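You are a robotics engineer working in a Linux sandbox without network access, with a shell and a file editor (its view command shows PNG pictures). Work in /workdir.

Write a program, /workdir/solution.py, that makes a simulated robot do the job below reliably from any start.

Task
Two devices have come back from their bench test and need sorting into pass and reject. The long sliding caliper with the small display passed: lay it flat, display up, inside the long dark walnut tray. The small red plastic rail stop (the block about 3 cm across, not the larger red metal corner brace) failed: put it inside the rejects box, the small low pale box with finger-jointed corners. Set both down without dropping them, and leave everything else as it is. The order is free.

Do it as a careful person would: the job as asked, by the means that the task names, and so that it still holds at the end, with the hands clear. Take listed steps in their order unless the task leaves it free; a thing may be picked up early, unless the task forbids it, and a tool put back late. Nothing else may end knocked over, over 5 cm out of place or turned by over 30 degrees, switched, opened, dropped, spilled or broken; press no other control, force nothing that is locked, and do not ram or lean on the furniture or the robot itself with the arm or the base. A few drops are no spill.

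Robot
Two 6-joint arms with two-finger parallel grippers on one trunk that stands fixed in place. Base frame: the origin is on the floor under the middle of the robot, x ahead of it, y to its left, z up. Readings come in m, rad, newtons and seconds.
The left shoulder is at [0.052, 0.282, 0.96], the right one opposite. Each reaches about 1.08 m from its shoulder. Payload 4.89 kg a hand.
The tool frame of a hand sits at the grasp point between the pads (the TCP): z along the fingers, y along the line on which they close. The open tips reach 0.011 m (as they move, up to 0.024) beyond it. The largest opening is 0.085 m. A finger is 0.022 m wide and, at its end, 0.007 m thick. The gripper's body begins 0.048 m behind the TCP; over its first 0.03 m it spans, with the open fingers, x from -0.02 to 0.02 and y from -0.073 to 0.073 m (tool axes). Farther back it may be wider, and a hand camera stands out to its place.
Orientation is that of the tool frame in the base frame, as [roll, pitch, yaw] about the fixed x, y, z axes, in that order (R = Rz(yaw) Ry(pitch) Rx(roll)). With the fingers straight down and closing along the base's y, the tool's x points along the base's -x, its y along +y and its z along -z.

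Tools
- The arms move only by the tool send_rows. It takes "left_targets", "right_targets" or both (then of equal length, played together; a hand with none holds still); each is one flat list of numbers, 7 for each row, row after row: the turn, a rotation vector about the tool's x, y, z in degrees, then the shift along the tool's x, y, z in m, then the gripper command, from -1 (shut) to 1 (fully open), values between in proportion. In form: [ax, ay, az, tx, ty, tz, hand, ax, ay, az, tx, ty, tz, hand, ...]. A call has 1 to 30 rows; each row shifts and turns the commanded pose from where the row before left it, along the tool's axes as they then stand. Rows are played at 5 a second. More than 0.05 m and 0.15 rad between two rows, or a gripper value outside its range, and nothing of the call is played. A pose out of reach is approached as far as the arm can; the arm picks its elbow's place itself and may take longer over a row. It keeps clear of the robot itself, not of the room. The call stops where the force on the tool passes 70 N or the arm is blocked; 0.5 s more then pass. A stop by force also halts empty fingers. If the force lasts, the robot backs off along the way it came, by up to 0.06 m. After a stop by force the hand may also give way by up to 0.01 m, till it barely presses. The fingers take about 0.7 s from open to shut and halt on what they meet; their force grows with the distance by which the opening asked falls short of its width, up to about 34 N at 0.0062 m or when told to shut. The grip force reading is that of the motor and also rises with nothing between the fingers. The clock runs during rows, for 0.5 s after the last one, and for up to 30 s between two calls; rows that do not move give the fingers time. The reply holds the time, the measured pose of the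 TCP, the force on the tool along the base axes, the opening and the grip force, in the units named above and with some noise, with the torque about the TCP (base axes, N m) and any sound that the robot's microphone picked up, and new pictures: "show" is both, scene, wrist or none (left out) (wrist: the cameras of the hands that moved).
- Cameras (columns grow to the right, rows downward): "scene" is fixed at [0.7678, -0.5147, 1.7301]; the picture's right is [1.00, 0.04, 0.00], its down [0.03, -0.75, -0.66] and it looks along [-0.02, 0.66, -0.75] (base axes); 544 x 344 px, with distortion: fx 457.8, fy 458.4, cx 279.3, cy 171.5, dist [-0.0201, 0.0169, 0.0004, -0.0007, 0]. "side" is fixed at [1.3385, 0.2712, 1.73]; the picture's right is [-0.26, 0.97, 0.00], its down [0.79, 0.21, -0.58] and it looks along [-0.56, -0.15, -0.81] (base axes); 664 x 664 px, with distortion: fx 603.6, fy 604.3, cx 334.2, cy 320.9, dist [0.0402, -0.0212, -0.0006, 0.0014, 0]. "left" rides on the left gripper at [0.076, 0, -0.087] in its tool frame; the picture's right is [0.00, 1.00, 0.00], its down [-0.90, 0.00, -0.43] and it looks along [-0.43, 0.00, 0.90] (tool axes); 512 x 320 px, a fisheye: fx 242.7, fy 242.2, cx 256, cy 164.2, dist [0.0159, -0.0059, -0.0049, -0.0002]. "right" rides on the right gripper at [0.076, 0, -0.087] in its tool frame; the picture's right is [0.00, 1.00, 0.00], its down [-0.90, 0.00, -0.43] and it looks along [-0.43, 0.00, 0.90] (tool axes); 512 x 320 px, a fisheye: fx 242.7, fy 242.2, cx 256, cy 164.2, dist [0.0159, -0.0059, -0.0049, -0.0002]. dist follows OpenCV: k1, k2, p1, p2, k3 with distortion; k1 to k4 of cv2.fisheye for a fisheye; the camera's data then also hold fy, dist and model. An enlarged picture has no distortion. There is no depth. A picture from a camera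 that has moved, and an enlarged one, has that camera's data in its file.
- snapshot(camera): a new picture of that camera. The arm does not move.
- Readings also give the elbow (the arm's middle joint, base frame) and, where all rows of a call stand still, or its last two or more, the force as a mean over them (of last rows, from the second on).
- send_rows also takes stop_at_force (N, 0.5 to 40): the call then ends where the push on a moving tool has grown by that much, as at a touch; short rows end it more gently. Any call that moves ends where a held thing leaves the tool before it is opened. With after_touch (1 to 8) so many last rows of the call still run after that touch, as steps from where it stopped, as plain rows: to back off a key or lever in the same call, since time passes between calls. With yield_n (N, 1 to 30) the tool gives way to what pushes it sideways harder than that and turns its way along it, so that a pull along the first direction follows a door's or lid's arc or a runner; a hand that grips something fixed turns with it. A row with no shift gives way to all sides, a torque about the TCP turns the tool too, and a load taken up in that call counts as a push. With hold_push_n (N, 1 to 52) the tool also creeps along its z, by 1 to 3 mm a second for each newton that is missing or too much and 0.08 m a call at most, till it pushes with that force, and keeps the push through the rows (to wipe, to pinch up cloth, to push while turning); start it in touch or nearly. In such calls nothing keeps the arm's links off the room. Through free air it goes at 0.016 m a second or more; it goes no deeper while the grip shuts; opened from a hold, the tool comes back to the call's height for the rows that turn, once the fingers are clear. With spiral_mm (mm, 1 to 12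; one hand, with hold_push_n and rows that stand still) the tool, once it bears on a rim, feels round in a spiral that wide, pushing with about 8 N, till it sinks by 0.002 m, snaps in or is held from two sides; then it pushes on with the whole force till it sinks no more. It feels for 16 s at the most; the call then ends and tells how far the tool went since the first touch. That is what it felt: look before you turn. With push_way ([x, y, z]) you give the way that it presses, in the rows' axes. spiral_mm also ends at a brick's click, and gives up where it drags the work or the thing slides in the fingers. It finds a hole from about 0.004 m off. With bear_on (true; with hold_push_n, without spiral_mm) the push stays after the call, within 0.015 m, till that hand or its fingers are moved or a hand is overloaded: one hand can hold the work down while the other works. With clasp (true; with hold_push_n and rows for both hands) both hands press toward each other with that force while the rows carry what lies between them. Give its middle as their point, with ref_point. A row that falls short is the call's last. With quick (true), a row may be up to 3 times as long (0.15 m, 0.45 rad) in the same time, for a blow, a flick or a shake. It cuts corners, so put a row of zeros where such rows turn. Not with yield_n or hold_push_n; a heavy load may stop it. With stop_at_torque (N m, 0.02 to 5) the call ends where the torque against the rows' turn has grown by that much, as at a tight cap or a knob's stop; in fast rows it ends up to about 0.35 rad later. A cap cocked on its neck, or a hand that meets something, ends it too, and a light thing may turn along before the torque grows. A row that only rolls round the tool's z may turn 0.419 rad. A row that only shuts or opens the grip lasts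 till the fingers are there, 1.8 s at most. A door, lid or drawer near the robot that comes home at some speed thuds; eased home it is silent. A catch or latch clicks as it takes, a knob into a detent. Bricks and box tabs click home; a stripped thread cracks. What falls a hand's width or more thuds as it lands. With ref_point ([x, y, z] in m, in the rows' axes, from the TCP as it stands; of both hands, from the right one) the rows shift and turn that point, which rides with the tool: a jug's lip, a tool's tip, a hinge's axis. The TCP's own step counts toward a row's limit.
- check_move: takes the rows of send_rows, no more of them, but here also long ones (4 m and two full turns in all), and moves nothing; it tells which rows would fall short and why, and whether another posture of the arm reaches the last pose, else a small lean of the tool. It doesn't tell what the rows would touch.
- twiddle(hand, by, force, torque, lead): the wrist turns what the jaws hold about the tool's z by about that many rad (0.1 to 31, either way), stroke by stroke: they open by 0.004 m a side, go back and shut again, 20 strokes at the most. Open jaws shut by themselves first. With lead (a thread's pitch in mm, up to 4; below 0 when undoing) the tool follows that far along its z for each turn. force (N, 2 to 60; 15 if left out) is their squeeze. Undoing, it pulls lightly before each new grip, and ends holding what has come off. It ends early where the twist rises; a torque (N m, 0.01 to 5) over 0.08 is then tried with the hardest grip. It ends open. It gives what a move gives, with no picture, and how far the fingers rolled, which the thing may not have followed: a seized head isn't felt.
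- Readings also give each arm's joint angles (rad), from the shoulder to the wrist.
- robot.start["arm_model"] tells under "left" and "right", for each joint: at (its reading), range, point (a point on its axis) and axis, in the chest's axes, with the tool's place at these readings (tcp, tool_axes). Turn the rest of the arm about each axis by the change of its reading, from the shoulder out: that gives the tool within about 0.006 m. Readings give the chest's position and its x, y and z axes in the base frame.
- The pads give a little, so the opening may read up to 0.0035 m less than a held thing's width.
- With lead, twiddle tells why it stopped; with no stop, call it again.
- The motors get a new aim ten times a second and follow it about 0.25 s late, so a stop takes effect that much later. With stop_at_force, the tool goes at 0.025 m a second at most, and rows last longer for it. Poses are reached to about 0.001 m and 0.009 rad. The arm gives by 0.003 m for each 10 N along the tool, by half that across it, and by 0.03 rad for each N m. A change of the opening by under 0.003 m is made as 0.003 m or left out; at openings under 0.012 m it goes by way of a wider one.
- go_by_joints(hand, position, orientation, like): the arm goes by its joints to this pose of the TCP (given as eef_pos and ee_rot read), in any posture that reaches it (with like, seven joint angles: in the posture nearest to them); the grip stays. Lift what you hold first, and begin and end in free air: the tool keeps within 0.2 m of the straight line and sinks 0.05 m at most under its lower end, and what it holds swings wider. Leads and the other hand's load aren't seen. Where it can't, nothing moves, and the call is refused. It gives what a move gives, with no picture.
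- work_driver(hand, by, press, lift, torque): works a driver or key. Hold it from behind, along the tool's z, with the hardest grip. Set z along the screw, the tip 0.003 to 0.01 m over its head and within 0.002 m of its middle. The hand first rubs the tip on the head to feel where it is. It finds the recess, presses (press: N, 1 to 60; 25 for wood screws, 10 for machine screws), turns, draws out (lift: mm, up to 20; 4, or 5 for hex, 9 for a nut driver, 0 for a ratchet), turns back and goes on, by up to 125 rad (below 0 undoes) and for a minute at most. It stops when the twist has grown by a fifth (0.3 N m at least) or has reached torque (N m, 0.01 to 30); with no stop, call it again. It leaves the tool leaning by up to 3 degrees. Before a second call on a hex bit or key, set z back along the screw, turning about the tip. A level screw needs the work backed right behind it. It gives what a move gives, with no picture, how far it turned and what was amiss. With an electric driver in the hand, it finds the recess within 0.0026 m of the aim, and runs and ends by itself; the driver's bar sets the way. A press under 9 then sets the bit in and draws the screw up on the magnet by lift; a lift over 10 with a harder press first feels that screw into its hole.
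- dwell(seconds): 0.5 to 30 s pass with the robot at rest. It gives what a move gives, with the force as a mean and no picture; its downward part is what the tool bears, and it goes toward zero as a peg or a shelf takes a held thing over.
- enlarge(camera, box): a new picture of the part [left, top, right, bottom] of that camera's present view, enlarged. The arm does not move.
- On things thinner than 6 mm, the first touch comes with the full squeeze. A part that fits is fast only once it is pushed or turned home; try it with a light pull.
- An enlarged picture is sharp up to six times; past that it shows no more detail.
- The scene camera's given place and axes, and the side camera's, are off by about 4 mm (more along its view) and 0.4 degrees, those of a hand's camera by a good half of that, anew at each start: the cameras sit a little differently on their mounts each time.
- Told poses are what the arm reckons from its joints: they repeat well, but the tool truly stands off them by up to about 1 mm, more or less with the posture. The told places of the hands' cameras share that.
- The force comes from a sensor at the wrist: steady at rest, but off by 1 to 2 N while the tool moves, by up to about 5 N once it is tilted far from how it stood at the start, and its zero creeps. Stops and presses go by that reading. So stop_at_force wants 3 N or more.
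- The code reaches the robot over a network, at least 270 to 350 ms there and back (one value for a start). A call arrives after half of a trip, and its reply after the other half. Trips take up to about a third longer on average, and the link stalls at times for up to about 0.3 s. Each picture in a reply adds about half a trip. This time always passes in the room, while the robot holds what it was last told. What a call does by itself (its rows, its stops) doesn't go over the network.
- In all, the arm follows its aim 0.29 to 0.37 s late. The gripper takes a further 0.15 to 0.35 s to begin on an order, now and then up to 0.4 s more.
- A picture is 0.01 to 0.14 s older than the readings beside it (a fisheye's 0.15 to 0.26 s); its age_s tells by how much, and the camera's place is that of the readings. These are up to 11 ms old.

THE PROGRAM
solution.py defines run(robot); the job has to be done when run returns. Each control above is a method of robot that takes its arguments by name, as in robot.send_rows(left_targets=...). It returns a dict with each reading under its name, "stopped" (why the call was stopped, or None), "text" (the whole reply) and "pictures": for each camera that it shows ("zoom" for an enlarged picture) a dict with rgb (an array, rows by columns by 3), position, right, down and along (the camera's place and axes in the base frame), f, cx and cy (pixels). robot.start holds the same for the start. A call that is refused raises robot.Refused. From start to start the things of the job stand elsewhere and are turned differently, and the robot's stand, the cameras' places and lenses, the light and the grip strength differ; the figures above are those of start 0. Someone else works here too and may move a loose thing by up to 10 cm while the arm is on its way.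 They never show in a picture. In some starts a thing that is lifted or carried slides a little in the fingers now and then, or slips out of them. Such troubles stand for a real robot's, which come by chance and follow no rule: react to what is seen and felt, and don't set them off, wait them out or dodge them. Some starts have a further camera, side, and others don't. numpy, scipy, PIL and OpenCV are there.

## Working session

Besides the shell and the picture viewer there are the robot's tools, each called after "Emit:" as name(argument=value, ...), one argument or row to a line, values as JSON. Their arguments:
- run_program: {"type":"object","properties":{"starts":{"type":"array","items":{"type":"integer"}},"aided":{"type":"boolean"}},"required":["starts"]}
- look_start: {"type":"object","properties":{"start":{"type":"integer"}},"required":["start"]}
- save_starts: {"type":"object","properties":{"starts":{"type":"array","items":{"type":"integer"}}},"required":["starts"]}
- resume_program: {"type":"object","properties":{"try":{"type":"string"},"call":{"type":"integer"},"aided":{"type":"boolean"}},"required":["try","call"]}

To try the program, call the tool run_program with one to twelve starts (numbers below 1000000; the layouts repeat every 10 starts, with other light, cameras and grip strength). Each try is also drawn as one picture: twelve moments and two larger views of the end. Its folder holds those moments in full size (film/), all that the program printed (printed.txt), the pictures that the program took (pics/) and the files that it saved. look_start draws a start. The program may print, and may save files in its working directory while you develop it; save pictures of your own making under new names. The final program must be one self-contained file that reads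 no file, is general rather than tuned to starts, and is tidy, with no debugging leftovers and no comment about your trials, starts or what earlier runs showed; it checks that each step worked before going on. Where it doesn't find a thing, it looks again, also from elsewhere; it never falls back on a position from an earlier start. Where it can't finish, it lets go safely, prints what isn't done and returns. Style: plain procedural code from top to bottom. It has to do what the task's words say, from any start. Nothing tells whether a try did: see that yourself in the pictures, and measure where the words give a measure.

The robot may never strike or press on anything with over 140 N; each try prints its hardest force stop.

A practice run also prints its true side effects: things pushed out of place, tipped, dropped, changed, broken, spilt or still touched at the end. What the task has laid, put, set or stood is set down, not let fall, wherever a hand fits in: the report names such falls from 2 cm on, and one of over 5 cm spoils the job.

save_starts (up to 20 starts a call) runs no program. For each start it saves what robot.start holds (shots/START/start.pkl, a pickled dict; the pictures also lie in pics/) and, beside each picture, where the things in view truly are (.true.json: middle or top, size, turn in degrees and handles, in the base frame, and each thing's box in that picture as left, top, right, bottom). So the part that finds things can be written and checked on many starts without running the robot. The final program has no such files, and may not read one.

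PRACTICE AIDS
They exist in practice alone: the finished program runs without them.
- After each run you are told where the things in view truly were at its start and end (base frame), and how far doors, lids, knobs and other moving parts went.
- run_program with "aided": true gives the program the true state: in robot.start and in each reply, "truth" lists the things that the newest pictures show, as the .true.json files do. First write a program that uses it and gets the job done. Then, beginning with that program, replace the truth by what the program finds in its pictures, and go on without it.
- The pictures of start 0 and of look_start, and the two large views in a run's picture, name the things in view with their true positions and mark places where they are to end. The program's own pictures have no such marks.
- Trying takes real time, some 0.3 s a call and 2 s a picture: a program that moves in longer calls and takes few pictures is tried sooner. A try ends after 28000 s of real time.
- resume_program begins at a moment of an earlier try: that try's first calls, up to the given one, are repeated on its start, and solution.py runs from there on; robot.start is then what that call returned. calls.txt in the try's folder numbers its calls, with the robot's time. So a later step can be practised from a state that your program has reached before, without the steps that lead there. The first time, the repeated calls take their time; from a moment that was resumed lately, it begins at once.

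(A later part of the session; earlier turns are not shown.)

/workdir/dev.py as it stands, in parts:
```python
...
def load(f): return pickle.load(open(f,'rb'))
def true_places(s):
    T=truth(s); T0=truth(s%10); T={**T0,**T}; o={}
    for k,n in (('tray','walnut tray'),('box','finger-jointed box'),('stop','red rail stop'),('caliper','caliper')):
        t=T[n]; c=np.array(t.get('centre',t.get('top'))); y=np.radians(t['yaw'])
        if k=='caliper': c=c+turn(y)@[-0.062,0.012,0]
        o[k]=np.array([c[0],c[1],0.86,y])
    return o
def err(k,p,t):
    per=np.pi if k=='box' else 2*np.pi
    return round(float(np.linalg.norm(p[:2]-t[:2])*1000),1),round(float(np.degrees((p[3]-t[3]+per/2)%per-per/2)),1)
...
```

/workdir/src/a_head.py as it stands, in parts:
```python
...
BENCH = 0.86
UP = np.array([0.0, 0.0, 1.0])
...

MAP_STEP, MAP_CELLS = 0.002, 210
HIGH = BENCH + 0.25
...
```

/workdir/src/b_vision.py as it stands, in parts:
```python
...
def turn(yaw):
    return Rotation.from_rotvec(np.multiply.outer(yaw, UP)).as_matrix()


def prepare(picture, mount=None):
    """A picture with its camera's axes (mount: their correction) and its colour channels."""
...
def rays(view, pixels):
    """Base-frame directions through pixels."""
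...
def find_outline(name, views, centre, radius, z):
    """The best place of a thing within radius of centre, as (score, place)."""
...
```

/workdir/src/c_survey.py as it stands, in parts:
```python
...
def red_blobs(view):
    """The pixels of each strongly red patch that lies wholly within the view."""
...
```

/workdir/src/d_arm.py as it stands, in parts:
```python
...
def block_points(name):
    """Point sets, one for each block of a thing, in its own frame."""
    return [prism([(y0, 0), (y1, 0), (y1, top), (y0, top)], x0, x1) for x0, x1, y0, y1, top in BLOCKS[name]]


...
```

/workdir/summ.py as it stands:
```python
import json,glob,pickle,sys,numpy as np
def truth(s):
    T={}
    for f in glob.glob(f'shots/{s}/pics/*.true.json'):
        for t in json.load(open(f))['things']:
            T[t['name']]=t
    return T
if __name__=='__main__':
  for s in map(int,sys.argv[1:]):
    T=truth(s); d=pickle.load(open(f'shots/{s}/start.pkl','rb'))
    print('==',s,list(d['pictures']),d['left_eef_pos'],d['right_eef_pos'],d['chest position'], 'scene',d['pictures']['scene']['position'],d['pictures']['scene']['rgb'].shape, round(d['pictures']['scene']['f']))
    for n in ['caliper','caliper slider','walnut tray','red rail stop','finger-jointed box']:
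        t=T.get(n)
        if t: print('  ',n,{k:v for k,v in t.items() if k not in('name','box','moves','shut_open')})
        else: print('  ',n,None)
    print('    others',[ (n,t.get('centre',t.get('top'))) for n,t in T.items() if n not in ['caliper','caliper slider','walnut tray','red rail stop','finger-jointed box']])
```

```bash
cd /workdir; cat src/c_survey.py src/d_arm.py src/e_look.py
```

```text
# ---------------------------------------------------------------- the red stop

def corners(blocks):
    return np.array([corner for x0, x1, y0, y1, top in blocks
                     for corner in itertools.product((x0, x1), (y0, y1), (0, top))])


def red_blobs(view):
    """The pixels of each strongly red patch that lies wholly within the view."""
    red = cv2.GaussianBlur(np.nan_to_num(view["red"]), (3, 3), 0)
    rim = cv2.dilate(np.isnan(view["red"]).astype(np.uint8), np.ones((5, 5)), borderValue=1) > 0
    count, labels = cv2.connectedComponents((red > 0.38).astype(np.uint8))
    strong = np.bincount(labels[red > 0.55], minlength=count)
    strong[labels[rim]] = 0
    return [np.argwhere(labels == k)[:, ::-1] for k in range(1, count) if strong[k] >= 6]


def spot_stops(view):
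    """Where red patches of the stop's size would stand on the bench, the best fitting first."""
    spots = []
    for blob in red_blobs(view):
        ways = rays(view, blob)
        way = ways.mean(0)
        distance = (BENCH + 0.015 - view["position"][2]) / min(way[2], -0.2)
        across = 2 * distance * np.linalg.norm(ways - way, axis=1).max()
        if 0.022 < across < 0.062:
            spots.append((abs(across - 0.044), view["position"] + distance * way))
    return [spot for _, spot in sorted(spots, key=lambda item: item[0])]


def fit_stop(views, near, z):
    """Fit the stop, lying on any side on a surface at z, to its silhouettes round near.

    Gives (misfit in m, position, rotation), or None where no view shows it.
    """
    normals, eyes = [], []
    for view in views:
        aim = near - view["position"]
        distance = np.linalg.norm(aim)
        ways = [rays(view, blob) for blob in red_blobs(view)]
        ways = [w for w in ways if np.linalg.norm(w.mean(0) * distance - aim) < 0.03]
        if ways:
            ways = np.vstack(ways)
            first = np.cross(aim, [1, 0, 0])
            first, second = [v / np.linalg.norm(v) for v in (first, np.cross(aim, first))]
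            for angle in np.linspace(0, 2 * np.pi, 20, endpoint=False):
                side = np.cos(angle) * first + np.sin(angle) * second
                normal = side - (ways @ side / (ways @ aim)).max() * aim
                normals.append(normal / np.linalg.norm(normal))
                eyes.append(view["position"])
    if not normals:
        return None
    normals = np.array(normals)
    touches = (normals * eyes).sum(1)
    shape = corners(BLOCKS["stop"]) - [0, 0, 0.015]
    fits = []
    for face in np.unique(ConvexHull(shape).equations.round(5), axis=0):
        lying = Rotation.align_vectors([-UP], [face[:3]])[0].as_matrix()
        for yaw in np.radians(np.arange(0, 360, 6)):
            rotation = turn(yaw) @ lying
            reach = (normals @ rotation @ shape.T).max(1) - 0.0007
            wanted = touches - reach - normals[:, 2] * (z - face[3])
            weight = np.ones(len(wanted))
            for _ in range(3):
                xy = np.linalg.lstsq(normals[:, :2] * weight[:, None], wanted * weight, rcond=None)[0]
                miss = abs(normals[:, :2] @ xy - wanted)
                weight = 1 / np.sqrt(miss + 0.0005)
            foot = np.r_[xy, z - face[3]] - 0.015 * rotation[:, 2]
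            fits.append((miss.mean() + 0.0003 * (rotation[2, 2] < 0.99), foot, rotation))
    return min(fits, key=lambda fit: fit[0])


# ---------------------------------------------------------------- calibration and heights

def texture(view, centre, cells, step, z):
    """A plan view with even local contrast, and where it is valid."""
    light = plan_view(view, "light", centre, cells, step, z)
    valid = np.isfinite(light)
    light[~valid] = 0
    detail = (light - cv2.blur(light, (7, 7))) * cv2.erode(valid.astype(np.uint8), np.ones((7, 7)))
    detail /= np.sqrt(cv2.blur(detail ** 2, (7, 7)) + 0.015 ** 2)
    return detail, cv2.erode(valid.astype(np.uint8), np.ones((9, 9)))


def calibrate(views, centre):
    """The turn and shift of a hand camera on its mount that make its views of the bench agree."""
    cells, step = 200, 0.0015
    plans = [texture(view, centre, cells, step, BENCH) for view in views]
    greys = [np.clip(128 + 70 * cv2.GaussianBlur(plan, (0, 0), 1), 0, 255).astype(np.uint8)
             for plan, _ in plans]
    pairs = []
    for a, b in itertools.combinations(range(len(views)), 2):
        both = cv2.erode(plans[a][1] & plans[b][1], np.ones((13, 13)))
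        here = cv2.goodFeaturesToTrack(greys[a], 200, 0.01, 10, mask=both, blockSize=9)
        if here is None:
            continue
        there, tracked, error = cv2.calcOpticalFlowPyrLK(greys[a], greys[b], here, None, maxLevel=2)
        back = cv2.calcOpticalFlowPyrLK(greys[b], greys[a], there, None, maxLevel=2)[0]
        good = ((tracked > 0) & (error < 22) & (np.linalg.norm(back - here, axis=2) < 0.5)).ravel()
        pair = []
        for view, spots in ((views[a], here), (views[b], there)):
            points = np.c_[centre[:2] + step * (spots[good, 0, ::-1] - cells), np.full(good.sum(), BENCH)]
            pair.append((view, (points - view["position"]) @ view["axes"]))
        pairs.append(pair)

    def landing(view, ways, mount):
        eye = view["position"] + view["axes"] @ mount[3:6]
        ways = ways @ (view["axes"] @ Rotation.from_rotvec(mount[:3]).as_matrix()).T
        return eye[:2] + ways[:, :2] * (BENCH - eye[2]) / ways[:, 2:]

    def misfit(mount):
        gaps = [(landing(*a, mount) - landing(*b, mount)).ravel() / 0.0004 for a, b in pairs]
        return np.concatenate(gaps + [mount[:3] / 0.004, mount[3:] / 0.002])

    mount = np.zeros(6)
    for scale in (6, 2, 1):
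        mount = least_squares(misfit, mount, loss="cauchy", f_scale=scale, x_scale=0.001).x
    return mount


def measure_heights(views, centre):
    """For each map cell, the height at which the views agree on what they see there."""
    best = np.zeros((2 * MAP_CELLS + 1,) * 2, np.float32)
    heights = np.full_like(best, BENCH)
    for z in BENCH + np.arange(0, 0.22, 0.003):
        plans = [texture(view, centre, MAP_CELLS, MAP_STEP, z) for view in views]
        count = sum(valid for _, valid in plans).astype(np.float32)
        details = [detail * valid for detail, valid in plans]
        energy = cv2.blur(sum(detail ** 2 for detail in details), (7, 7))
        common = cv2.blur(sum(details) ** 2, (7, 7)) - energy
        agreement = common / (np.maximum(count - 1, 1) * (energy + 0.1 * count + 1e-6))
        agreement *= np.clip((count - 1) / (count + 0.5), 0, 1) * (count >= 3)
        heights[agreement > best] = z
        best = np.maximum(best, agreement)
    sure = best > 0.4
    layer = np.where(sure, heights, 0).astype(np.float32)
    company = sum(cv2.blur((abs(layer - z) < 0.009).astype(np.float32), (11, 11)) * (abs(layer - z) <= 0.003)
                  for z in BENCH + np.arange(0.0015, 0.22, 0.006))
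    return np.where(sure & (company > 0.25), heights, BENCH)


# ---------------------------------------------------------------- the arm and the gripper

def tool_axes(pose):
    lean = Rotation.from_rotvec(np.concatenate([pose[..., 4:], 0 * pose[..., :1]], -1))
    return lean.as_matrix() @ turn(pose[..., 3]) @ np.diag([-1.0, 1.0, -1.0])


def tool_pose(position, axes):
    way = axes[..., 2]
    lean = np.cross(-UP, way) / np.sinc(np.arccos(np.clip(-way[..., 2:], -1, 1)) / np.pi)
    upright = Rotation.from_rotvec(-lean).as_matrix() @ axes
    yaw = np.arctan2(-upright[..., 1, 0], -upright[..., 0, 0])
    return np.concatenate([position, yaw[..., None], lean[..., :2]], -1)


def pose_now(state):
    reading, hand = state["reading"], state["hand"]
    axes = Rotation.from_euler("xyz", reading[hand + "_ee_rot"]).as_matrix()
    return tool_pose(np.array(reading[hand + "_eef_pos"]), axes)


def raised(pose, height):
    return pose + np.multiply.outer(height, [0, 0, 1, 0, 0, 0])


def bearing(state, point):
    """The direction of a point from the working arm's base."""
    way = point[..., :2] - state["bases"][state["hand"]][:2]
    return np.arctan2(way[..., 1], way[..., 0])


def overreach(state, poses):
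    """How far poses lie beyond the working arm's comfortable stretch; below 0 within it."""
    offset = WRIST_OFFSET if state["hand"] == "left" else -WRIST_OFFSET
    way = tool_axes(poses)[..., 2]
    wrist = poses[..., :3] - WRIST_TO_TCP * way - state["bases"][state["hand"]]
    heading = (np.arctan2(wrist[..., 1], wrist[..., 0])
               + np.arcsin(np.clip(offset / np.hypot(wrist[..., 0], wrist[..., 1]), -1, 1)))
    across = turn(heading)[..., 1]
    link = np.cross(way, across)
    link *= WRIST_LINK / np.linalg.norm(link, axis=-1, keepdims=True)
    return np.linalg.norm(wrist - link + offset * across, axis=-1) - STRETCH


def attainable(state, poses):
    roll = poses[..., 3] - bearing(state, poses)
    return (overreach(state, poses) < 0) & (abs(roll) < 2.5) & (abs(poses[..., 3]) < 2.9)


def pulled_in(state, poses):
    """The poses, drawn level toward the arm's base until they are in reach."""
    poses = np.array(poses, float)
    for _ in range(4):
        excess = np.maximum(overreach(state, poses), 0)
        poses[..., :3] -= 1.1 * excess[..., None] * turn(bearing(state, poses))[..., 0]
    return poses


def line(start, end, count=12):
    return start + np.linspace(0, 1, count)[:, None] * (end - start)


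def tip_reach(opening):
    """How far the fingertips stand beyond the TCP."""
    return np.sqrt(0.0575 ** 2 - (opening / 2 - 0.0055) ** 2) - 0.033


def prism(outline, x0, x1):
    """Points on the skin of an outline [(y, z), ...] that is drawn out from x0 to x1."""
    outline = np.array(outline)
    rim = np.vstack([line(a, b, 2 + int(np.linalg.norm(b - a) / 0.007))[1:]
                     for a, b in zip(outline, np.roll(outline, 1, 0))])
    return np.array([(x, y, z) for x in np.linspace(x0, x1, 2 + int((x1 - x0) / 0.009)) for y, z in rim])


def gripper_parts(opening):
    """Point sets in the tool frame: the fingers and the palm, then what lies behind them."""
    y, tip = opening / 2, tip_reach(opening)
    swing = np.arccos((y - 0.0055) / 0.0575) - 0.99
    knuckle_y, knuckle_z = 0.0306 + 0.0317 * np.cos(swing), -0.0835 + 0.0317 * np.sin(swing)
    pad = prism([(y, tip), (y + .007, tip), (y + .013, tip - .007), (y + .013, tip - .038),
                 (y, tip - .038)], -.011, .011)
    links = prism([(y, tip - .038), (y + .013, tip - .036), (y + .029, tip - .044),
                   (y + .032, tip - .051), (knuckle_y + .006, knuckle_z + .002),
                   (knuckle_y + .003, knuckle_z - .006), (.015, -.08)], -.0145, .0145)
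    palm = prism([(0, -.048), (0.6 * y + .016, -.046), (.043, -.083), (0, -.1)], -.02, .02)
    barrel = np.array([(.04 * np.cos(a), .04 * np.sin(a), z) for a in np.arange(24) * np.pi / 12
                       for z in (-.1, -.12, -.145, -.17, -.2)])
    behind = [(-.017, -.083), (.017, -.083), (.017, -.118), (-.017, -.118)]
    return ([part * [1, side, 1] for part in (pad, links, palm) for side in (1, -1)]
            + [barrel, prism(behind, -.056, -.034), prism(behind, .062, .097)])


def block_points(name):
    """Point sets, one for each block of a thing, in its own frame."""
    return [prism([(y0, 0), (y1, 0), (y1, top), (y0, top)], x0, x1) for x0, x1, y0, y1, top in BLOCKS[name]]


def send(state, rows, **options):
    """Play rows with the present grip; True if nothing stopped them."""
    grip = float(np.clip(state["opening"][state["hand"]] / 0.0425 - 1, -1, 1))
    for first in range(0, len(rows), 30):
        targets = [float(value) for row in rows[first:first + 30] for value in (*row, grip)]
        state["reading"] = state["robot"].send_rows(**{state["hand"] + "_targets": targets}, **options)
        if state["reading"]["stopped"]:
            return False
    return True


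def follow(state, path, step=0.035, **options):
    """Move along a path of poses, easing in and out; True if the tool got to its end."""
    path = np.vstack([pose_now(state), path])
    legs = np.diff(path, axis=0)
    effort = np.maximum(np.linalg.norm(legs[:, :3], axis=1) / step,
                        (abs(legs[:, 3]) + np.linalg.norm(legs[:, 4:], axis=1)) / min(0.14, 8 * step))
    marks = np.r_[0, np.cumsum(effort + 1e-6)]
    pace = np.ones(int(marks[-1]) + 3)
    pace[[0, -1, 1, -2]] = 0.3, 0.3, 0.7, 0.7
    done = marks[-1] * np.r_[0, np.cumsum(pace)] / max(pace.sum(), 1e-6)
    poses = np.stack([np.interp(done, marks, column) for column in path.T], 1)
    axes = tool_axes(poses)
    turns = Rotation.from_matrix(axes[:-1].transpose(0, 2, 1) @ axes[1:]).as_rotvec(degrees=True)
    shifts = np.einsum("nij,ni->nj", axes[:-1], np.diff(poses[:, :3], axis=0))
    if not send(state, np.vstack([np.c_[turns, shifts], np.zeros((1, 6))]), **options):
        return False
    miss = pose_now(state) - path[-1]
    return np.linalg.norm(miss[:3]) < 0.004 and np.linalg.norm(miss[3:]) < 0.04


def set_opening(state, opening):
    state["opening"][state["hand"]] = opening
    send(state, np.zeros((4, 6)))


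def rise(state, z, **options):
    """Go up to the height z, straight as far as the arm reaches."""
    here = pose_now(state)
    if here[2] > z - 0.003:
        return True
    return follow(state, pulled_in(state, line(here, raised(here, z - here[2])))[1:], **options)


def travel(state, pose):
    """Take the empty hand to a pose, passing over everything on the bench."""
    rise(state, HIGH, step=0.025)
    above = raised(pose, max(HIGH - pose[2], 0))
    arrived = follow(state, pulled_in(state, line(pose_now(state), above))[1:], 0.045)
    if arrived and pose[2] < HIGH - 0.003:
        arrived = follow(state, pulled_in(state, line(above, pose))[1:], 0.025)
    return arrived


def rest(state):
    """Draw the working hand back from the bench, out of the other's way."""
    pose = state["homes"][state["hand"]].copy()
    base = state["bases"][state["hand"]]
    pose[:2] = base[:2] + (pose[:2] - base[:2]) * min(1, 0.4 / np.linalg.norm(pose[:2] - base[:2]))
    pose[2] = max(pose[2], HIGH + 0.04)
    if np.linalg.norm(pose_now(state)[:3] - pose[:3]) > 0.01:
        travel(state, pose)


# ---------------------------------------------------------------- looking with the hand

def hand_view(state, picture, pose):
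    """A hand camera's picture, with the gripper and its load blanked out."""
    view = prepare(picture, state["mounts"].get(state["hand"]))
    hidden = np.zeros(view["light"].shape, np.uint8)
    for part in gripper_parts(state["reading"][state["hand"] + "_opening"])[:6] + state["load"]:
        pixels = project(view, pose[:3] + part @ tool_axes(pose).T)
        pixels = pixels[pixels[:, 0] > -5000].astype(np.int32)
        if len(pixels):
            hull = cv2.convexHull(pixels)
            cv2.fillConvexPoly(hidden, hull, 1)
            cv2.polylines(hidden, [hull], True, 1, int(0.06 * view["f"]))
    for channel in ("light", "pale", "blue", "red"):
        view[channel][hidden > 0] = np.nan
    return view


def snapshot(state):
    return state["robot"].snapshot(camera=state["hand"])["pictures"][state["hand"]], pose_now(state)


def survey(state, spot):
    """Look at a spot from many sides; gives the views, with the camera calibrated by them."""
    heading = bearing(state, spot)
    ahead, left = turn(heading)[:2, :2].T
    shots = []
    for forward, aside, height, yaw, lean in SURVEY:
        pose = np.r_[spot[:2] + forward * ahead + aside * left, HIGH + height, heading + yaw, -lean * left]
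        travel(state, pulled_in(state, pose))
        shots.append(snapshot(state))
    if state["hand"] not in state["mounts"]:
        state["mounts"][state["hand"]] = calibrate([hand_view(state, *shot) for shot in shots], spot)
    return [hand_view(state, *shot) for shot in shots]
```

```bash
cd /workdir; cat dev.py rec.py mont.py; echo ------; tail -60 solution.py; echo -----; cat t9.py; ls runs
```

```text
import glob,pickle,time,sys,json,numpy as np
exec(''.join(open(f).read() for f in sorted(glob.glob('/workdir/src/*.py'))))
from summ import truth
from mont import mont
np.set_printoptions(precision=4,suppress=True,linewidth=170)
def load(f): return pickle.load(open(f,'rb'))
def true_places(s):
    T=truth(s); T0=truth(s%10); T={**T0,**T}; o={}
    for k,n in (('tray','walnut tray'),('box','finger-jointed box'),('stop','red rail stop'),('caliper','caliper')):
        t=T[n]; c=np.array(t.get('centre',t.get('top'))); y=np.radians(t['yaw'])
        if k=='caliper': c=c+turn(y)@[-0.062,0.012,0]
        o[k]=np.array([c[0],c[1],0.86,y])
    return o
def err(k,p,t):
    per=np.pi if k=='box' else 2*np.pi
    return round(float(np.linalg.norm(p[:2]-t[:2])*1000),1),round(float(np.degrees((p[3]-t[3]+per/2)%per-per/2)),1)
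def draw(view,name,place,im,scale,col=(0,255,0)):
    for ch,a0,b0,f,t in OUTLINES[name]:
        for z in {f,t}:
            a,b=np.r_[a0,z],np.r_[b0,z]
            P=(a+np.linspace(0,1,12)[:,None]*(b-a))@turn(place[3]).T+place[:3]
            uv=project(view,P); uv=uv[uv[:,0]>-1000]
            if len(uv)>1: cv2.polylines(im,[(((uv+0.5)*scale-0.5)*16).astype(np.int32)],False,col,1,cv2.LINE_AA,4)
def big(view,scale): return cv2.resize(np.ascontiguousarray(view['rgb'][:,:,::-1]),None,fx=scale,fy=scale,interpolation=cv2.INTER_CUBIC)
def hv(p,mount=None):
    from lib0 import handmask
    v=prepare(p,mount)
    if p.get('model')=='fisheye':
        m=handmask(p)==0
        for ch in ('light','pale','blue','red'): v[ch][m]=np.nan
    return v
def hshow(H,ok=None):
    im=cv2.applyColorMap(np.clip((H-0.85)/0.22*255,0,255).astype(np.uint8),cv2.COLORMAP_TURBO)
    if ok is not None: im[~ok]=0
    return im[::-1,::-1]


# ==== development recorder
import pickle as _pk, time as _tm
class _Rec:
    def __init__(s, robot): s.r=robot; s.start=robot.start; s.Refused=robot.Refused; s.log=[('start',{},robot.start)]
    def __getattr__(s, n):
        f=getattr(s.r,n)
        def g(**kw):
            o=f(**kw); s.log.append((n,kw,o))
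            if o.get('stopped'): print('  [call %d t=%.1f] stopped:'%(len(s.log)-1,o.get('t',-1)),o['stopped'])
            for l in o.get('text','').split('\n'):
                if any(w in l for w in ('sound','heard','thud','short','click')): print('  [call %d]'%(len(s.log)-1),l[:200])
            return o
        return g
_run=run
def run(robot):
    r=_Rec(robot)
    try: _run(r)
    finally: _pk.dump(r.log,open('log.pkl','wb'))
import cv2,numpy as np,sys
def mont(ims,cols,w=None,h=None):
    w=w or max(i.shape[1] for i in ims); h=h or max(i.shape[0] for i in ims)
    out=[]
    for i in ims:
        if i.ndim==2: i=cv2.cvtColor(i,cv2.COLOR_GRAY2BGR)
        s=min(w/i.shape[1],h/i.shape[0]); j=cv2.resize(i,None,fx=s,fy=s,interpolation=cv2.INTER_AREA if s<1 else cv2.INTER_CUBIC)[:h,:w]
        o=np.zeros((h,w,3),np.uint8); o[:j.shape[0],:j.shape[1]]=j; out.append(o)
    while len(out)%cols: out.append(np.zeros_like(out[0]))
    return np.vstack([np.hstack(out[i:i+cols]) for i in range(0,len(out),cols)])
if __name__=='__main__':
    cv2.imwrite(sys.argv[1],mont([cv2.imread(f) for f in sys.argv[5:]],int(sys.argv[2]),int(sys.argv[3]),int(sys.argv[4])))
------
        if len(pixels):
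            hull = cv2.convexHull(pixels)
            cv2.fillConvexPoly(hidden, hull, 1)
            cv2.polylines(hidden, [hull], True, 1, int(0.06 * view["f"]))
    for channel in ("light", "pale", "blue", "red"):
        view[channel][hidden > 0] = np.nan
    return view


def snapshot(state):
    return state["robot"].snapshot(camera=state["hand"])["pictures"][state["hand"]], pose_now(state)


def survey(state, spot):
    """Look at a spot from many sides; gives the views, with the camera calibrated by them."""
    heading = bearing(state, spot)
    ahead, left = turn(heading)[:2, :2].T
    shots = []
    for forward, aside, height, yaw, lean in SURVEY:
        pose = np.r_[spot[:2] + forward * ahead + aside * left, HIGH + height, heading + yaw, -lean * left]
        travel(state, pulled_in(state, pose))
        shots.append(snapshot(state))
    if state["hand"] not in state["mounts"]:
        state["mounts"][state["hand"]] = calibrate([hand_view(state, *shot) for shot in shots], spot)
    return [hand_view(state, *shot) for shot in shots]
def run(robot):
    import pickle
    st={"robot":robot,"reading":robot.start,"mounts":{},"load":[],"opening":{"left":.085,"right":.085},"bases":{},"homes":{}}
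    for h in ("left","right"):
        st["hand"]=h; st["homes"][h]=pose_now(st); st["bases"][h]=np.array(robot.start["chest position"])+robot.start["arm_model"][h]["point"][0]
    T={t["name"]:np.array(t.get("centre",t.get("top"))) for t in robot.start["truth"]}
    yaw=np.radians([t["yaw"] for t in robot.start["truth"] if t["name"]=="caliper"][0])
    out=[]
    for a,b in ((T["red rail stop"],T["finger-jointed box"]),(T["caliper"]+turn(yaw)@[-.062,.012,0],T["walnut tray"]+turn(yaw)@[-.08,0,0])):
        h=min(st["bases"],key=lambda h:max(np.linalg.norm((p-st["bases"][h])[:2]) for p in (a,b)))
        st["hand"]="left" if h=="right" else "right"; rest(st); st["hand"]=h
        V=survey(st,(a+b)/2); print(h,st["mounts"][h].round(4),st["reading"]["t"])
        out.append(((a+b)/2,[{k:(x.astype(np.float16) if k in ("light","pale","blue","red") else x) for k,x in v.items()} for v in V]))
    rest(st)
    pickle.dump(out,open("surveys.pkl","wb"))


# ==== development recorder
import pickle as _pk, time as _tm
class _Rec:
    def __init__(s, robot): s.r=robot; s.start=robot.start; s.Refused=robot.Refused; s.log=[('start',{},robot.start)]
    def __getattr__(s, n):
        f=getattr(s.r,n)
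        def g(**kw):
            o=f(**kw); s.log.append((n,kw,o))
            if o.get('stopped'): print('  [call %d t=%.1f] stopped:'%(len(s.log)-1,o.get('t',-1)),o['stopped'])
            for l in o.get('text','').split('\n'):
                if any(w in l for w in ('sound','heard','thud','short','click')): print('  [call %d]'%(len(s.log)-1),l[:200])
            return o
        return g
_run=run
def run(robot):
    r=_Rec(robot)
    try: _run(r)
    finally: _pk.dump(r.log,open('log.pkl','wb'))
-----
from dev import *
out=[]
for s in (0,2,9):
    T=true_places(s); c,V=load(f'runs/006_start{s}/surveys.pkl')[0]
    for v in V:
        u,w=project(v,T['stop'][:3]+[0,0,.015]).astype(int)
        if min(u,w)<20: out+=[np.zeros((9,9,3),np.uint8)]; continue
        im=cv2.resize(v['rgb'][w-20:w+20,u-20:u+20,::-1],None,fx=4,fy=4,interpolation=cv2.INTER_NEAREST)
        red=cv2.resize(np.nan_to_num(v['red'].astype(np.float32))[w-20:w+20,u-20:u+20],None,fx=4,fy=4)
        for th,col in ((0.38,(0,255,0)),(0.22,(255,255,0))):
            cv2.drawContours(im,cv2.findContours((red>th).astype(np.uint8),1,1)[0],-1,col,1)
        out.append(im)
cv2.imwrite('v/m.png',mont(out,8))
002_start0
003_start4
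004_start0
006_start0
006_start2
006_start5
006_start9
```

View /workdir/start0/pics/000_side.png

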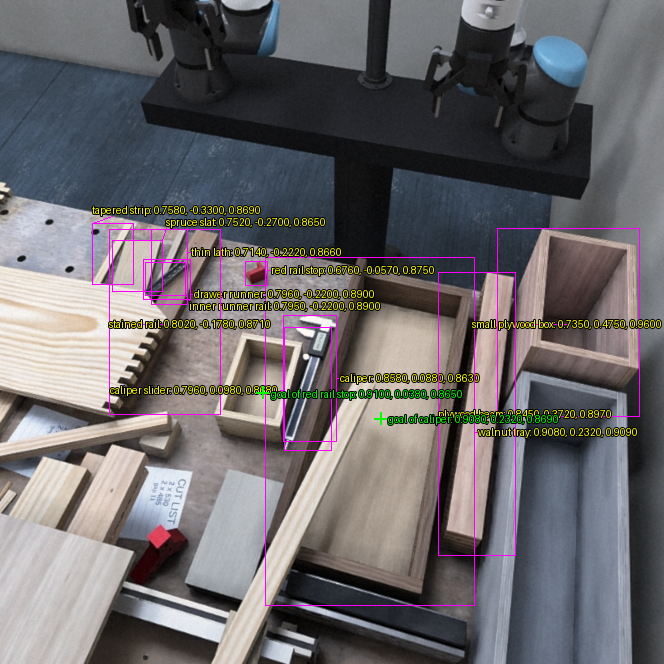

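View /workdir/start0/pics/000_scene.png

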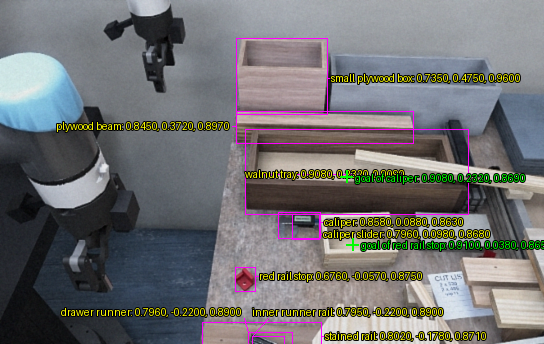

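```bash
cd /workdir; cat t4.py t7.py t8.py summ.py; python3 - <<'E'
from dev import *
for s in range(10):
    T=true_places(s); print(s,{k:(v[:2].round(3).tolist(),round(np.degrees(v[3]))) for k,v in T.items()})
print(json.dumps(truth(0))[:2500])
E
```

```text
from dev import *
for s in range(int(sys.argv[1]),int(sys.argv[2])):
    d=load(f'shots/{s}/start.pkl'); T=true_places(s); line=f'{s:2d}'
    for cam in ('scene','side'):
        if cam not in d['pictures']: continue
        v=prepare(d['pictures'][cam]); line+=' |'
        for k in ('tray','box','caliper'):
            t=time.time()
            c,r=(np.array([0.6,0.]),0.8) if k=='tray' else (T['tray'][:2],0.4)
            sc,p=find_outline(k,[v],c,r,0.86); e=err(k,p,T[k])
            line+=f' {k[0]} {sc:.2f} {e[0]:4.0f} {e[1]:4.0f}'+('*' if e[0]>25 else ' ')
    print(line,round(time.time()-t,1),flush=True)
from dev import *
out=[]
for s in (0,2,5,9):
    T=true_places(s)
    for c,V in load(f'runs/006_start{s}/surveys.pkl'):
        V=[{k:(x.astype(np.float32) if k in ("light","pale","blue","red") else x) for k,x in v.items()} for v in V]
        line=f'{s}'; t=time.time()
        for k in ('tray','box','caliper'):
            sc,p=find_outline(k,V,c,0.36 if k=='tray' else 0.26,0.86); line+=f' | {k} {sc:.2f} {err(k,p,T[k])}'
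        f=fit_stop(V,T['stop'][:3]+[0,0,.015],0.86); e=Rotation.from_matrix(turn(T['stop'][3]).T@f[2]).magnitude()
        t1=time.time(); H=measure_heights(V,c)
        print(line,f'| stop {f[0]*1000:.1f}',(1000*(f[1]-T['stop'][:3])).round(1),round(np.degrees(e)),f'{t1-t:.1f}s {time.time()-t1:.1f}s',flush=True)
        out.append(hshow(H))
cv2.imwrite('v/m.png',mont(out,4))
from dev import *
for s in (0,2,5,9):
    T=true_places(s)
    for c,V in load(f'runs/006_start{s}/surveys.pkl'):
        V=[{k:(x.astype(np.float32) if k in ("light","pale","blue","red") else x) for k,x in v.items()} for v in V]
        line=f'{s}'; t=time.time()
        for k in ('tray','box','caliper'):
            sc,p=find_outline(k,V,c,0.36 if k=='tray' else 0.26,0.86); d=turn(T[k][3]).T@(p-T[k])[:3]*1000; line+=f' | {k} {sc:.2f} {d[0]:.1f} {d[1]:.1f} {err(k,p,T[k])[1]}'
            if k=='tray': line+=f' flip {refine_outline(k,V,p+[0,0,0,np.pi])[0]:.2f}'
        F=[fit_stop([v],T['stop'][:3]+[0,0,.015],0.86) for v in V]
        print(line,f'{time.time()-t:.1f}s\n     stop',[(round(f[0]*1000,1),round(np.linalg.norm(f[1]+f[2][:,2]*.015-T['stop'][:3]-[0,0,.015])*1000),round(np.degrees(Rotation.from_matrix(turn(T['stop'][3]).T@f[2]).magnitude()))) for f in F if f].__repr__().replace('np.float64','').replace(' ',''),flush=True)
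T=true_places(0); w=np.array([-0.0033,-0.0037,-0.0016,0.001,0.0002,-0.0012])
for k in range(2,8):
    f=fit_stop([prepare(load(f'runs/004_start0/z{k:02d}.pkl'),w)],T['stop'][:3]+[0,0,.015],0.86); print(round(f[0]*1000,2),(1000*(f[1]-T['stop'][:3])).round(1),round(np.degrees(Rotation.from_matrix(turn(T['stop'][3]).T@f[2]).magnitude())))
import json,glob,pickle,sys,numpy as np
def truth(s):
    T={}
    for f in glob.glob(f'shots/{s}/pics/*.true.json'):
        for t in json.load(open(f))['things']:
            T[t['name']]=t
    return T
if __name__=='__main__':
  for s in map(int,sys.argv[1:]):
    T=truth(s); d=pickle.load(open(f'shots/{s}/start.pkl','rb'))
    print('==',s,list(d['pictures']),d['left_eef_pos'],d['right_eef_pos'],d['chest position'], 'scene',d['pictures']['scene']['position'],d['pictures']['scene']['rgb'].shape, round(d['pictures']['scene']['f']))
    for n in ['caliper','caliper slider','walnut tray','red rail stop','finger-jointed box']:
        t=T.get(n)
        if t: print('  ',n,{k:v for k,v in t.items() if k not in('name','box','moves','shut_open')})
        else: print('  ',n,None)
    print('    others',[ (n,t.get('centre',t.get('top'))) for n,t in T.items() if n not in ['caliper','caliper slider','walnut tray','red rail stop','finger-jointed box']])
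0 {'tray': ([0.908, 0.232], 0), 'box': ([0.91, 0.038], -176), 'stop': ([0.676, -0.057], -45), 'caliper': ([0.796, 0.1], 0)}
1 {'tray': ([0.908, 0.182], 0), 'box': ([0.938, -0.008], -179), 'stop': ([0.635, -0.036], -58), 'caliper': ([0.796, 0.05], 0)}
2 {'tray': ([0.736, -0.548], -45), 'box': ([0.541, -0.72], -139), 'stop': ([0.362, -0.547], 161), 'caliper': ([0.563, -0.563], -45)}
3 {'tray': ([0.908, 0.232], 0), 'box': ([0.896, -0.035], -79), 'stop': ([0.796, -0.04], 114), 'caliper': ([0.796, 0.1], 0)}
4 {'tray': ([0.908, 0.232], 0), 'box': ([0.897, -0.006], 46), 'stop': ([0.766, -0.049], -140), 'caliper': ([0.796, 0.1], 0)}
5 {'tray': ([0.908, 0.182], 0), 'box': ([0.92, -0.05], 90), 'stop': ([0.817, -0.093], 133), 'caliper': ([0.796, 0.05], 0)}
6 {'tray': ([0.908, 0.232], 0), 'box': ([0.884, 0.001], -141), 'stop': ([0.705, 0.096], -60), 'caliper': ([0.796, 0.1], 0)}
7 {'tray': ([0.908, 0.232], 0), 'box': ([0.8, -0.052], 12), 'stop': ([0.652, 0.067], -164), 'caliper': ([0.796, 0.1], 0)}
8 {'tray': ([0.908, 0.182], 0), 'box': ([0.828, -0.08], 168), 'stop': ([0.708, -0.007], -16), 'caliper': ([0.796, 0.05], 0)}
9 {'tray': ([0.958, 0.182], 0), 'box': ([0.964, -0.035], 174), 'stop': ([0.814, -0.035], -38), 'caliper': ([0.846, 0.05], 0)}
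{"caliper": {"name": "caliper", "centre": [0.858, 0.088, 0.863], "size": [0.235, 0.072, 0.008], "yaw": 0.0, "tilt": 0, "foot_top_z": [0.859, 0.868]}, "walnut tray": {"name": "walnut tray", "centre": [0.908, 0.232, 0.909], "size": [0.49, 0.2, 0.097], "yaw": 0.0, "tilt": 0, "foot_top_z": [0.86, 0.957], "box": [175, 194, 301, 316]}, "red rail stop": {"name": "red rail stop", "centre": [0.676, -0.057, 0.875], "size": [0.032, 0.028, 0.03], "yaw": -45.0, "tilt": 0, "foot_top_z": [0.86, 0.89], "box": [99, 188, 116, 212]}, "finger-jointed box": {"name": "finger-jointed box", "top": [0.91, 0.038, 0.865], "size": [0.124, 0.074], "yaw": -176.0}, "thin lath": {"name": "thin lath", "centre": [0.714, -0.222, 0.866], "size": [0.211, 0.013, 0.012], "yaw": 5.0, "tilt": 0, "foot_top_z": [0.86, 0.872], "box": [41, 167, 77, 241]}, "small plywood box": {"name": "small plywood box", "centre": [0.735, 0.475, 0.96], "size": [0.22, 0.135, 0.2], "yaw": 0.0, "tilt": 0, "foot_top_z": [0.86, 1.06], "box": [317, 174, 465, 340]}, "spruce slat": {"name": "spruce slat", "centre": [0.752, -0.27, 0.865], "size": [0.2, 0.067, 0.011], "yaw": 13.0, "tilt": 0, "foot_top_z": [0.86, 0.871], "box": [29, 180, 80, 249]}, "inner runner rail": {"name": "inner runner rail", "centre": [0.795, -0.22, 0.89], "moves": "slides", "axis": [-0.93, 0.36, -0.02], "now": 0.0, "shut_open": [0.0, 0.14], "box": [62, 207, 71, 251]}, "drawer runner": {"name": "drawer runner", "centre": [0.796, -0.22, 0.89], "size": [0.21, 0.017, 0.01], "yaw": -21.0, "tilt": 1, "foot_top_z": [0.882, 0.897], "box": [60, 204, 75, 254]}, "stained rail": {"name": "stained rail", "centre": [0.802, -0.178, 0.871], "size": [0.385, 0.045, 0.022], "yaw": 0.0, "tilt": 0, "foot_top_z": [0.86, 0.882], "box": [49, 168, 104, 262]}, "tapered strip": {"name": "tapered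 strip", "centre": [0.758, -0.33, 0.869], "size": [0.29, 0.015, 0.018], "yaw": 6.0, "tilt": 0, "foot_top_z": [0.86, 0.878], "box": [21, 169, 64, 248]}, "caliper slider": {"name": "caliper slider", "centre": [0.796, 0.098, 0.868], "handles": [[0.812, 0.1, 0.876]], "moves": "slides", "axis": [1.0, 0.0, -0.01], "now": 0.016, "shut_open": [0.0, 0.135], "box": [174, 236, 183, 257]}, "plywood beam": {"name": "plywood beam", "centre": [0.845, 0.372, 0.897], "size": [0.45, 0.045, 0.075], "yaw": 0.0, "tilt": 0, "foot_top_z": [0.86, 0.935], "box": [288, 174, 344, 316]}}
```

```bash
cd /workdir; python3 - <<'E'
import re
s=open('src/c_survey.py').read()
a=s.index('def corners(blocks):'); b=s.index('# ---------------------------------------------------------------- calibration and heights')
new='''def red_blobs(view, level):
    """Rays through each red patch that has a strong core and lies wholly within the view."""
    red = cv2.GaussianBlur(np.nan_to_num(view["red"]), (3, 3), 0)
    rim = cv2.dilate(np.isnan(view["red"]).astype(np.uint8), np.ones((5, 5)), borderValue=1) > 0
    mask = cv2.morphologyEx((red > level).astype(np.uint8), cv2.MORPH_OPEN, np.ones((3, 3)))
    count, labels = cv2.connectedComponents(mask)
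    strong = np.bincount(labels[red > 0.55], minlength=count)
    strong[labels[rim]] = 0
    return [rays(view, cv2.convexHull(np.argwhere(labels == k)[:, ::-1].astype(np.int32)))
            for k in range(1, count) if strong[k] >= 6]


def spot_stops(view):
    """Where red patches of the stop's size would stand on the bench."""
    spots = []
    for ways in red_blobs(view, RED_LEVELS[-1]):
        way = (ways.min(0) + ways.max(0)) / 2
        distance = (BENCH + 0.015 - view["position"][2]) / min(way[2], -0.2)
        if 0.022 < 2 * distance * np.linalg.norm(ways - way, axis=1).max() < 0.062:
            spots.append(view["position"] + distance * way)
    return spots


def silhouette_planes(views, near, level):
    """Planes (normal, offset) through the cameras that touch the red patch round near."""
    planes = []
    for view in views:
        aim = near - view["position"]
        ways = [blob for blob in red_blobs(view, level)
                if np.linalg.norm(blob.mean(0) * np.linalg.norm(aim) - aim) < 0.025]
        if ways:
            ways = np.vstack(ways)
            first = np.cross(aim, [1, 0, 0])
            first, second = [v / np.linalg.norm(v) for v in (first, np.cross(aim, first))]
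            for angle in np.linspace(0, 2 * np.pi, 24, endpoint=False):
                side = np.cos(angle) * first + np.sin(angle) * second
                normal = side - (ways @ side / (ways @ aim)).max() * aim
                planes.append(np.r_[normal, normal @ view["position"]] / np.linalg.norm(normal))
    return np.array(planes).reshape(-1, 4)


def fit_stop(views, near, z):
    """Fit the stop, lying on any side on a surface at z, to its silhouettes round near.

    Gives (misfit in m, place, its point sets as it lies); the misfit is 1 if no view shows it.
    """
    parts = [part - [0, 0, 0.015] for part in block_points("stop")]
    hull = ConvexHull(np.vstack(parts))
    yaws = np.radians(np.arange(0, 360, 2))
    best = 1, None, None
    for level in RED_LEVELS:
        planes = silhouette_planes(views, near, level)
        flat = planes[:, :2]
        for face in np.unique(hull.equations.round(4), axis=0) if len(planes) else []:
            lying = Rotation.align_vectors([-UP], [face[:3]])[0].as_matrix()
            corners = hull.points[hull.vertices] @ lying.T - face[3] * UP
            reach = (planes[:, :3] @ turn(yaws) @ corners.T).max(2) - 0.0005
            wanted = planes[:, 3] - planes[:, 2] * z - reach
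            miss = np.zeros_like(wanted)
            for _ in range(4):
                weighted = flat.T / (miss[:, None] + 0.0005)
                xy = np.linalg.solve(weighted @ flat, weighted @ wanted[..., None])[..., 0]
                miss = abs(xy @ flat.T - wanted)
            misfits = miss.mean(1) + 0.0003 * (lying[2, 2] < 0.99)
            k = misfits.argmin()
            if misfits[k] < best[0]:
                best = misfits[k], np.r_[xy[k], z, yaws[k]], [part @ lying.T - face[3] * UP for part in parts]
    return best


'''
open('src/c_survey.py','w').write(s[:a]+new+s[b:])
h=open('src/a_head.py').read()
h=h.replace('MAP_STEP, MAP_CELLS','RED_LEVELS = (0.2, 0.28, 0.38)\n\nMAP_STEP, MAP_CELLS',1)
open('src/a_head.py','w').write(h)
E
cat > t10.py <<'E'
from dev import *
def serr(f,T):
    if f[1] is None: return None
    up=abs(np.vstack(f[2])-np.vstack(block_points('stop'))).max()<1e-3
    return f'{f[0]*1000:.1f}/{err("stop",f[1],T)}'+('' if up else 'X')
for s in (0,2,5,9):
    T=true_places(s)['stop']
    for c,V in load(f'runs/006_start{s}/surveys.pkl'):
        V=[{k:(x.astype(np.float32) if k in ("light","pale","blue","red") else x) for k,x in v.items()} for v in V]
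        t=time.time(); f=fit_stop(V,T[:3]+[0,0,.015],0.86)
        print(s,serr(f,T),f'{time.time()-t:.1f}s', [serr(fit_stop([v],T[:3]+[0,0,.015],0.86),T) for v in V[:4]],[[int(1000*np.linalg.norm(p[:2]-T[:2])) for p in spot_stops(v)] for v in V])
T=true_places(0)['stop']; w=np.array([-0.0033,-0.0037,-0.0016,0.001,0.0002,-0.0012])
for k in range(2,8):
    print(serr(fit_stop([prepare(load(f'runs/004_start0/z{k:02d}.pkl'),w)],T[:3]+[0,0,.015],0.86),T))
for s in range(40):
    d=load(f'shots/{s}/start.pkl'); T=true_places(s)['stop']
    print(s,{c:[int(1000*np.linalg.norm(p[:2]-T[:2])) for p in spot_stops(prepare(d['pictures'][c]))] for c in ('scene','side')},end='; ')
E
python3 t10.py
```

```text
0 1.3/(1.2, 1.0) 0.2s ['1.6/(1.1, 5.0)', '1.5/(0.8, -1.0)', '2.0/(1.2, -1.0)', '1.1/(1.2, 1.0)'] [[8], [7], [8], [9], [4], [], [1], [1]]
0 1.6/(1.2, 3.0) 0.1s ['3.0/(4.7, 39.0)', '2.3/(4.0, 25.0)', '1.7/(1.3, 11.0)', '1.4/(1.4, 3.0)'] [[7], [8], [7], [6], [6], [8], [], []]
2 1.3/(0.2, -1.0) 0.2s ['0.9/(3.5, 177.0)', '1.5/(0.6, 1.0)', '1.1/(1.7, 177.0)', None] [[4], [1], [8], [], [0], [3], [6], [5]]
2 1.8/(0.7, 5.0) 0.1s ['1.3/(6.2, 173.0)', '1.6/(3.4, -5.0)X', '1.4/(3.7, 173.0)', None] [[4], [2], [4], [], [], [], [1], [4]]
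5 0.7/(1.0, -1.0) 0.2s ['0.7/(1.0, -1.0)', '0.8/(0.7, -1.0)', '0.4/(1.4, -1.0)', '0.5/(1.3, -1.0)'] [[0], [0], [0], [1], [1], [3], [3], [4, 347, 420]]
5 1.3/(1.1, -1.0) 0.1s ['1.3/(1.5, 95.0)X', '1.4/(2.0, 97.0)', '1.2/(4.7, -101.0)', '1.1/(1.1, 107.0)'] [[1], [1], [1], [0], [0], [0], [], [0]]
9 0.9/(0.2, 0.0) 0.2s ['1.2/(0.8, 4.0)', '1.3/(0.5, 2.0)', '0.9/(0.5, 0.0)', '0.6/(0.1, -2.0)'] [[1], [1], [1], [1], [0], [0], [0], [0]]
9 1.5/(1.7, 2.0) 0.2s ['1.6/(2.4, 2.0)', '1.7/(3.2, 6.0)', '2.0/(4.0, -112.0)X', '1.5/(2.7, 4.0)'] [[6], [5], [5], [4], [4], [1], [5], [0]]
0.3/(1.8, 1.0)
0.3/(1.8, -1.0)
0.3/(2.2, -1.0)
0.3/(1.7, -1.0)
0.2/(3.4, 1.0)
0.3/(3.2, 1.0)
0 {'scene': [529, 3], 'side': [7]}; 1 {'scene': [4], 'side': [5]}; 2 {'scene': [9], 'side': [2, 544]}; 3 {'scene': [14, 396], 'side': [7]}; 4 {'scene': [8], 'side': [7, 400]}; 5 {'scene': [9], 'side': [2]}; 6 {'scene': [18, 467], 'side': [4, 461]}; 7 {'scene': [4, 519], 'side': [8, 530]}; 8 {'scene': [22], 'side': [3]}; 9 {'scene': [3], 'side': [1031, 9]}; 10 {'scene': [17], 'side': [1, 476]}; 11 {'scene': [4], 'side': [5]}; 12 {'scene': [4], 'side': [2]}; 13 {'scene': [409, 5], 'side': [14]}; 14 {'scene': [1], 'side': [5, 407]}; 15 {'scene': [6], 'side': [7]}; 16 {'scene': [1], 'side': [4]}; 17 {'scene': [17], 'side': [2]}; 18 {'scene': [2], 'side': [1]}; 19 {'scene': [10], 'side': [4, 385]}; 20 {'scene': [10, 495], 'side': [2]}; 21 {'scene': [3], 'side': [6]}; 22 {'scene': [5], 'side': [4]}; 23 {'scene': [5], 'side': [3]}; 24 {'scene': [8], 'side': [5]}; 25 {'scene': [2], 'side': [4]}; 26 {'scene': [9, 751], 'side': [1, 474]}; 27 {'scene': [9], 'side': [4]}; 28 {'scene': [17], 'side': [5, 467]}; 29 {'scene': [386, 4], 'side': [6]}; 30 {'scene': [5, 475], 'side': [5]}; 31 {'scene': [14, 506], 'side': [6]}; 32 {'scene':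 [13], 'side': [5]}; 33 {'scene': [5], 'side': [7]}; 34 {'scene': [], 'side': [6, 410]}; 35 {'scene': [12], 'side': [1]}; 36 {'scene': [9, 500], 'side': [8]}; 37 {'scene': [18, 516], 'side': [1]}; 38 {'scene': [9], 'side': [0]}; 39 {'scene': [15], 'side': [3, 405]}; 
```

```bash
cd /workdir; cat > t11.py <<'E'
from dev import *
for s in range(int(sys.argv[1]),int(sys.argv[2])):
    d=load(f'shots/{s}/start.pkl'); T=true_places(s); line=f'{s:2d}'
    for cam in ('scene','side'):
        v=prepare(d['pictures'][cam]); line+=' |'
        t=time.time()
        c=v['position']+v['along']*(BENCH-v['position'][2])/v['along'][2]
        sc,p=find_outline('box',[v],c,0.5,0.86); e=err('box',p,T['box'])
        line+=f' off {np.abs(c-T["box"][:3]).max():.2f} {sc:.2f} {e[0]:4.0f} {e[1]:4.0f}'+('*' if e[0]>25 else ' ')
    print(line,round(time.time()-t,1),flush=True)
E
(python3 t11.py 0 20 > v/a.txt &  python3 t11.py 20 40 > v/b.txt; wait); cat v/a.txt v/b.txt
```

```text
 0 | off 0.21 0.37    5   -0  | off 0.17 0.43    3    0  0.3
 1 | off 0.28 0.48    2   -1  | off 0.22 0.37    6   -1  0.4
 2 | off 0.38 0.46    6   -0  | off 0.29 0.35    6    1  0.4
 3 | off 0.24 0.43   14    1  | off 0.15 0.40    1    1  0.5
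 4 | off 0.36 0.37    6   -2  | off 0.25 0.43    3   -1  0.3
 5 | off 0.29 0.58    7   -0  | off 0.34 0.45    6    0  0.3
 6 | off 0.26 0.52   10    2  | off 0.29 0.37    6    2  0.3
 7 | off 0.15 0.35    8    0  | off 0.29 0.39    6    0  0.4
 8 | off 0.20 0.51   17    0  | off 0.33 0.37    4   -2  0.3
 9 | off 0.16 0.42    7    0  | off 0.02 0.41  467  -84* 0.4
10 | off 0.20 0.50   12   -2  | off 0.23 0.42    4   -0  0.4
11 | off 0.29 0.52    3   -1  | off 0.30 0.49    2   -1  0.4
12 | off 0.34 0.42    5   -0  | off 0.27 0.35    0    0  0.4
13 | off 0.30 0.44    6    1  | off 0.15 0.43    8    1  0.4
14 | off 0.16 0.44    4    0  | off 0.25 0.33    8   -1  0.3
15 | off 0.24 0.52    6    0  | off 0.25 0.35    7    0  0.4
16 | off 0.31 0.43    3    0  | off 0.21 0.32    5   -1  0.4
17 | off 0.18 0.51    8   -0  | off 0.25 0.44    1    0  0.4
18 | off 0.16 0.52    3    0  | off 0.22 0.36    2    1  0.4
19 | off 0.27 0.41    8   -0  | off 0.25 0.37    2   -1  0.4
20 | off 0.19 0.52    4   -0  | off 0.22 0.34    2   -4  0.4
21 | off 0.26 0.36    5   -1  | off 0.28 0.35    9   -1  0.4
22 | off 0.38 0.46    6    2  | off 0.37 0.43    7    0  0.3
23 | off 0.35 0.40    9    1  | off 0.16 0.46    3    1  0.3
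24 | off 0.25 0.49   11    0  | off 0.17 0.49    6    0  0.4
25 | off 0.26 0.50    4    0  | off 0.30 0.37    6    0  0.4
26 | off 0.21 0.46   10    0  | off 0.22 0.45    1    0  0.3
27 | off 0.24 0.46    7    0  | off 0.13 0.46    3    0  0.4
28 | off 0.24 0.41    6    0  | off 0.33 0.27    2   -1  0.4
29 | off 0.34 0.37    2    0  | off 0.17 0.32    3   -1  0.4
30 | off 0.22 0.47    5   -0  | off 0.19 0.33    7   -0  0.4
31 | off 0.34 0.44   12   -1  | off 0.23 0.36  456   89* 0.5
32 | off 0.48 0.47   10    0  | off 0.29 0.39    5    2  0.4
33 | off 0.26 0.42    7    1  | off 0.32 0.35    7   -2  0.4
34 | off 0.21 0.48    5   -0  | off 0.28 0.47    5   -1  0.3
35 | off 0.36 0.44    6    0  | off 0.20 0.42    2    0  0.3
36 | off 0.27 0.42    7    0  | off 0.16 0.44    5    0  0.4
37 | off 0.17 0.51   18   -0  | off 0.27 0.39    1   -0  0.4
38 | off 0.14 0.51    7    0  | off 0.37 0.41    2    0  0.4
39 | off 0.21 0.48   12    2  | off 0.26 0.35    3    0  0.4
```

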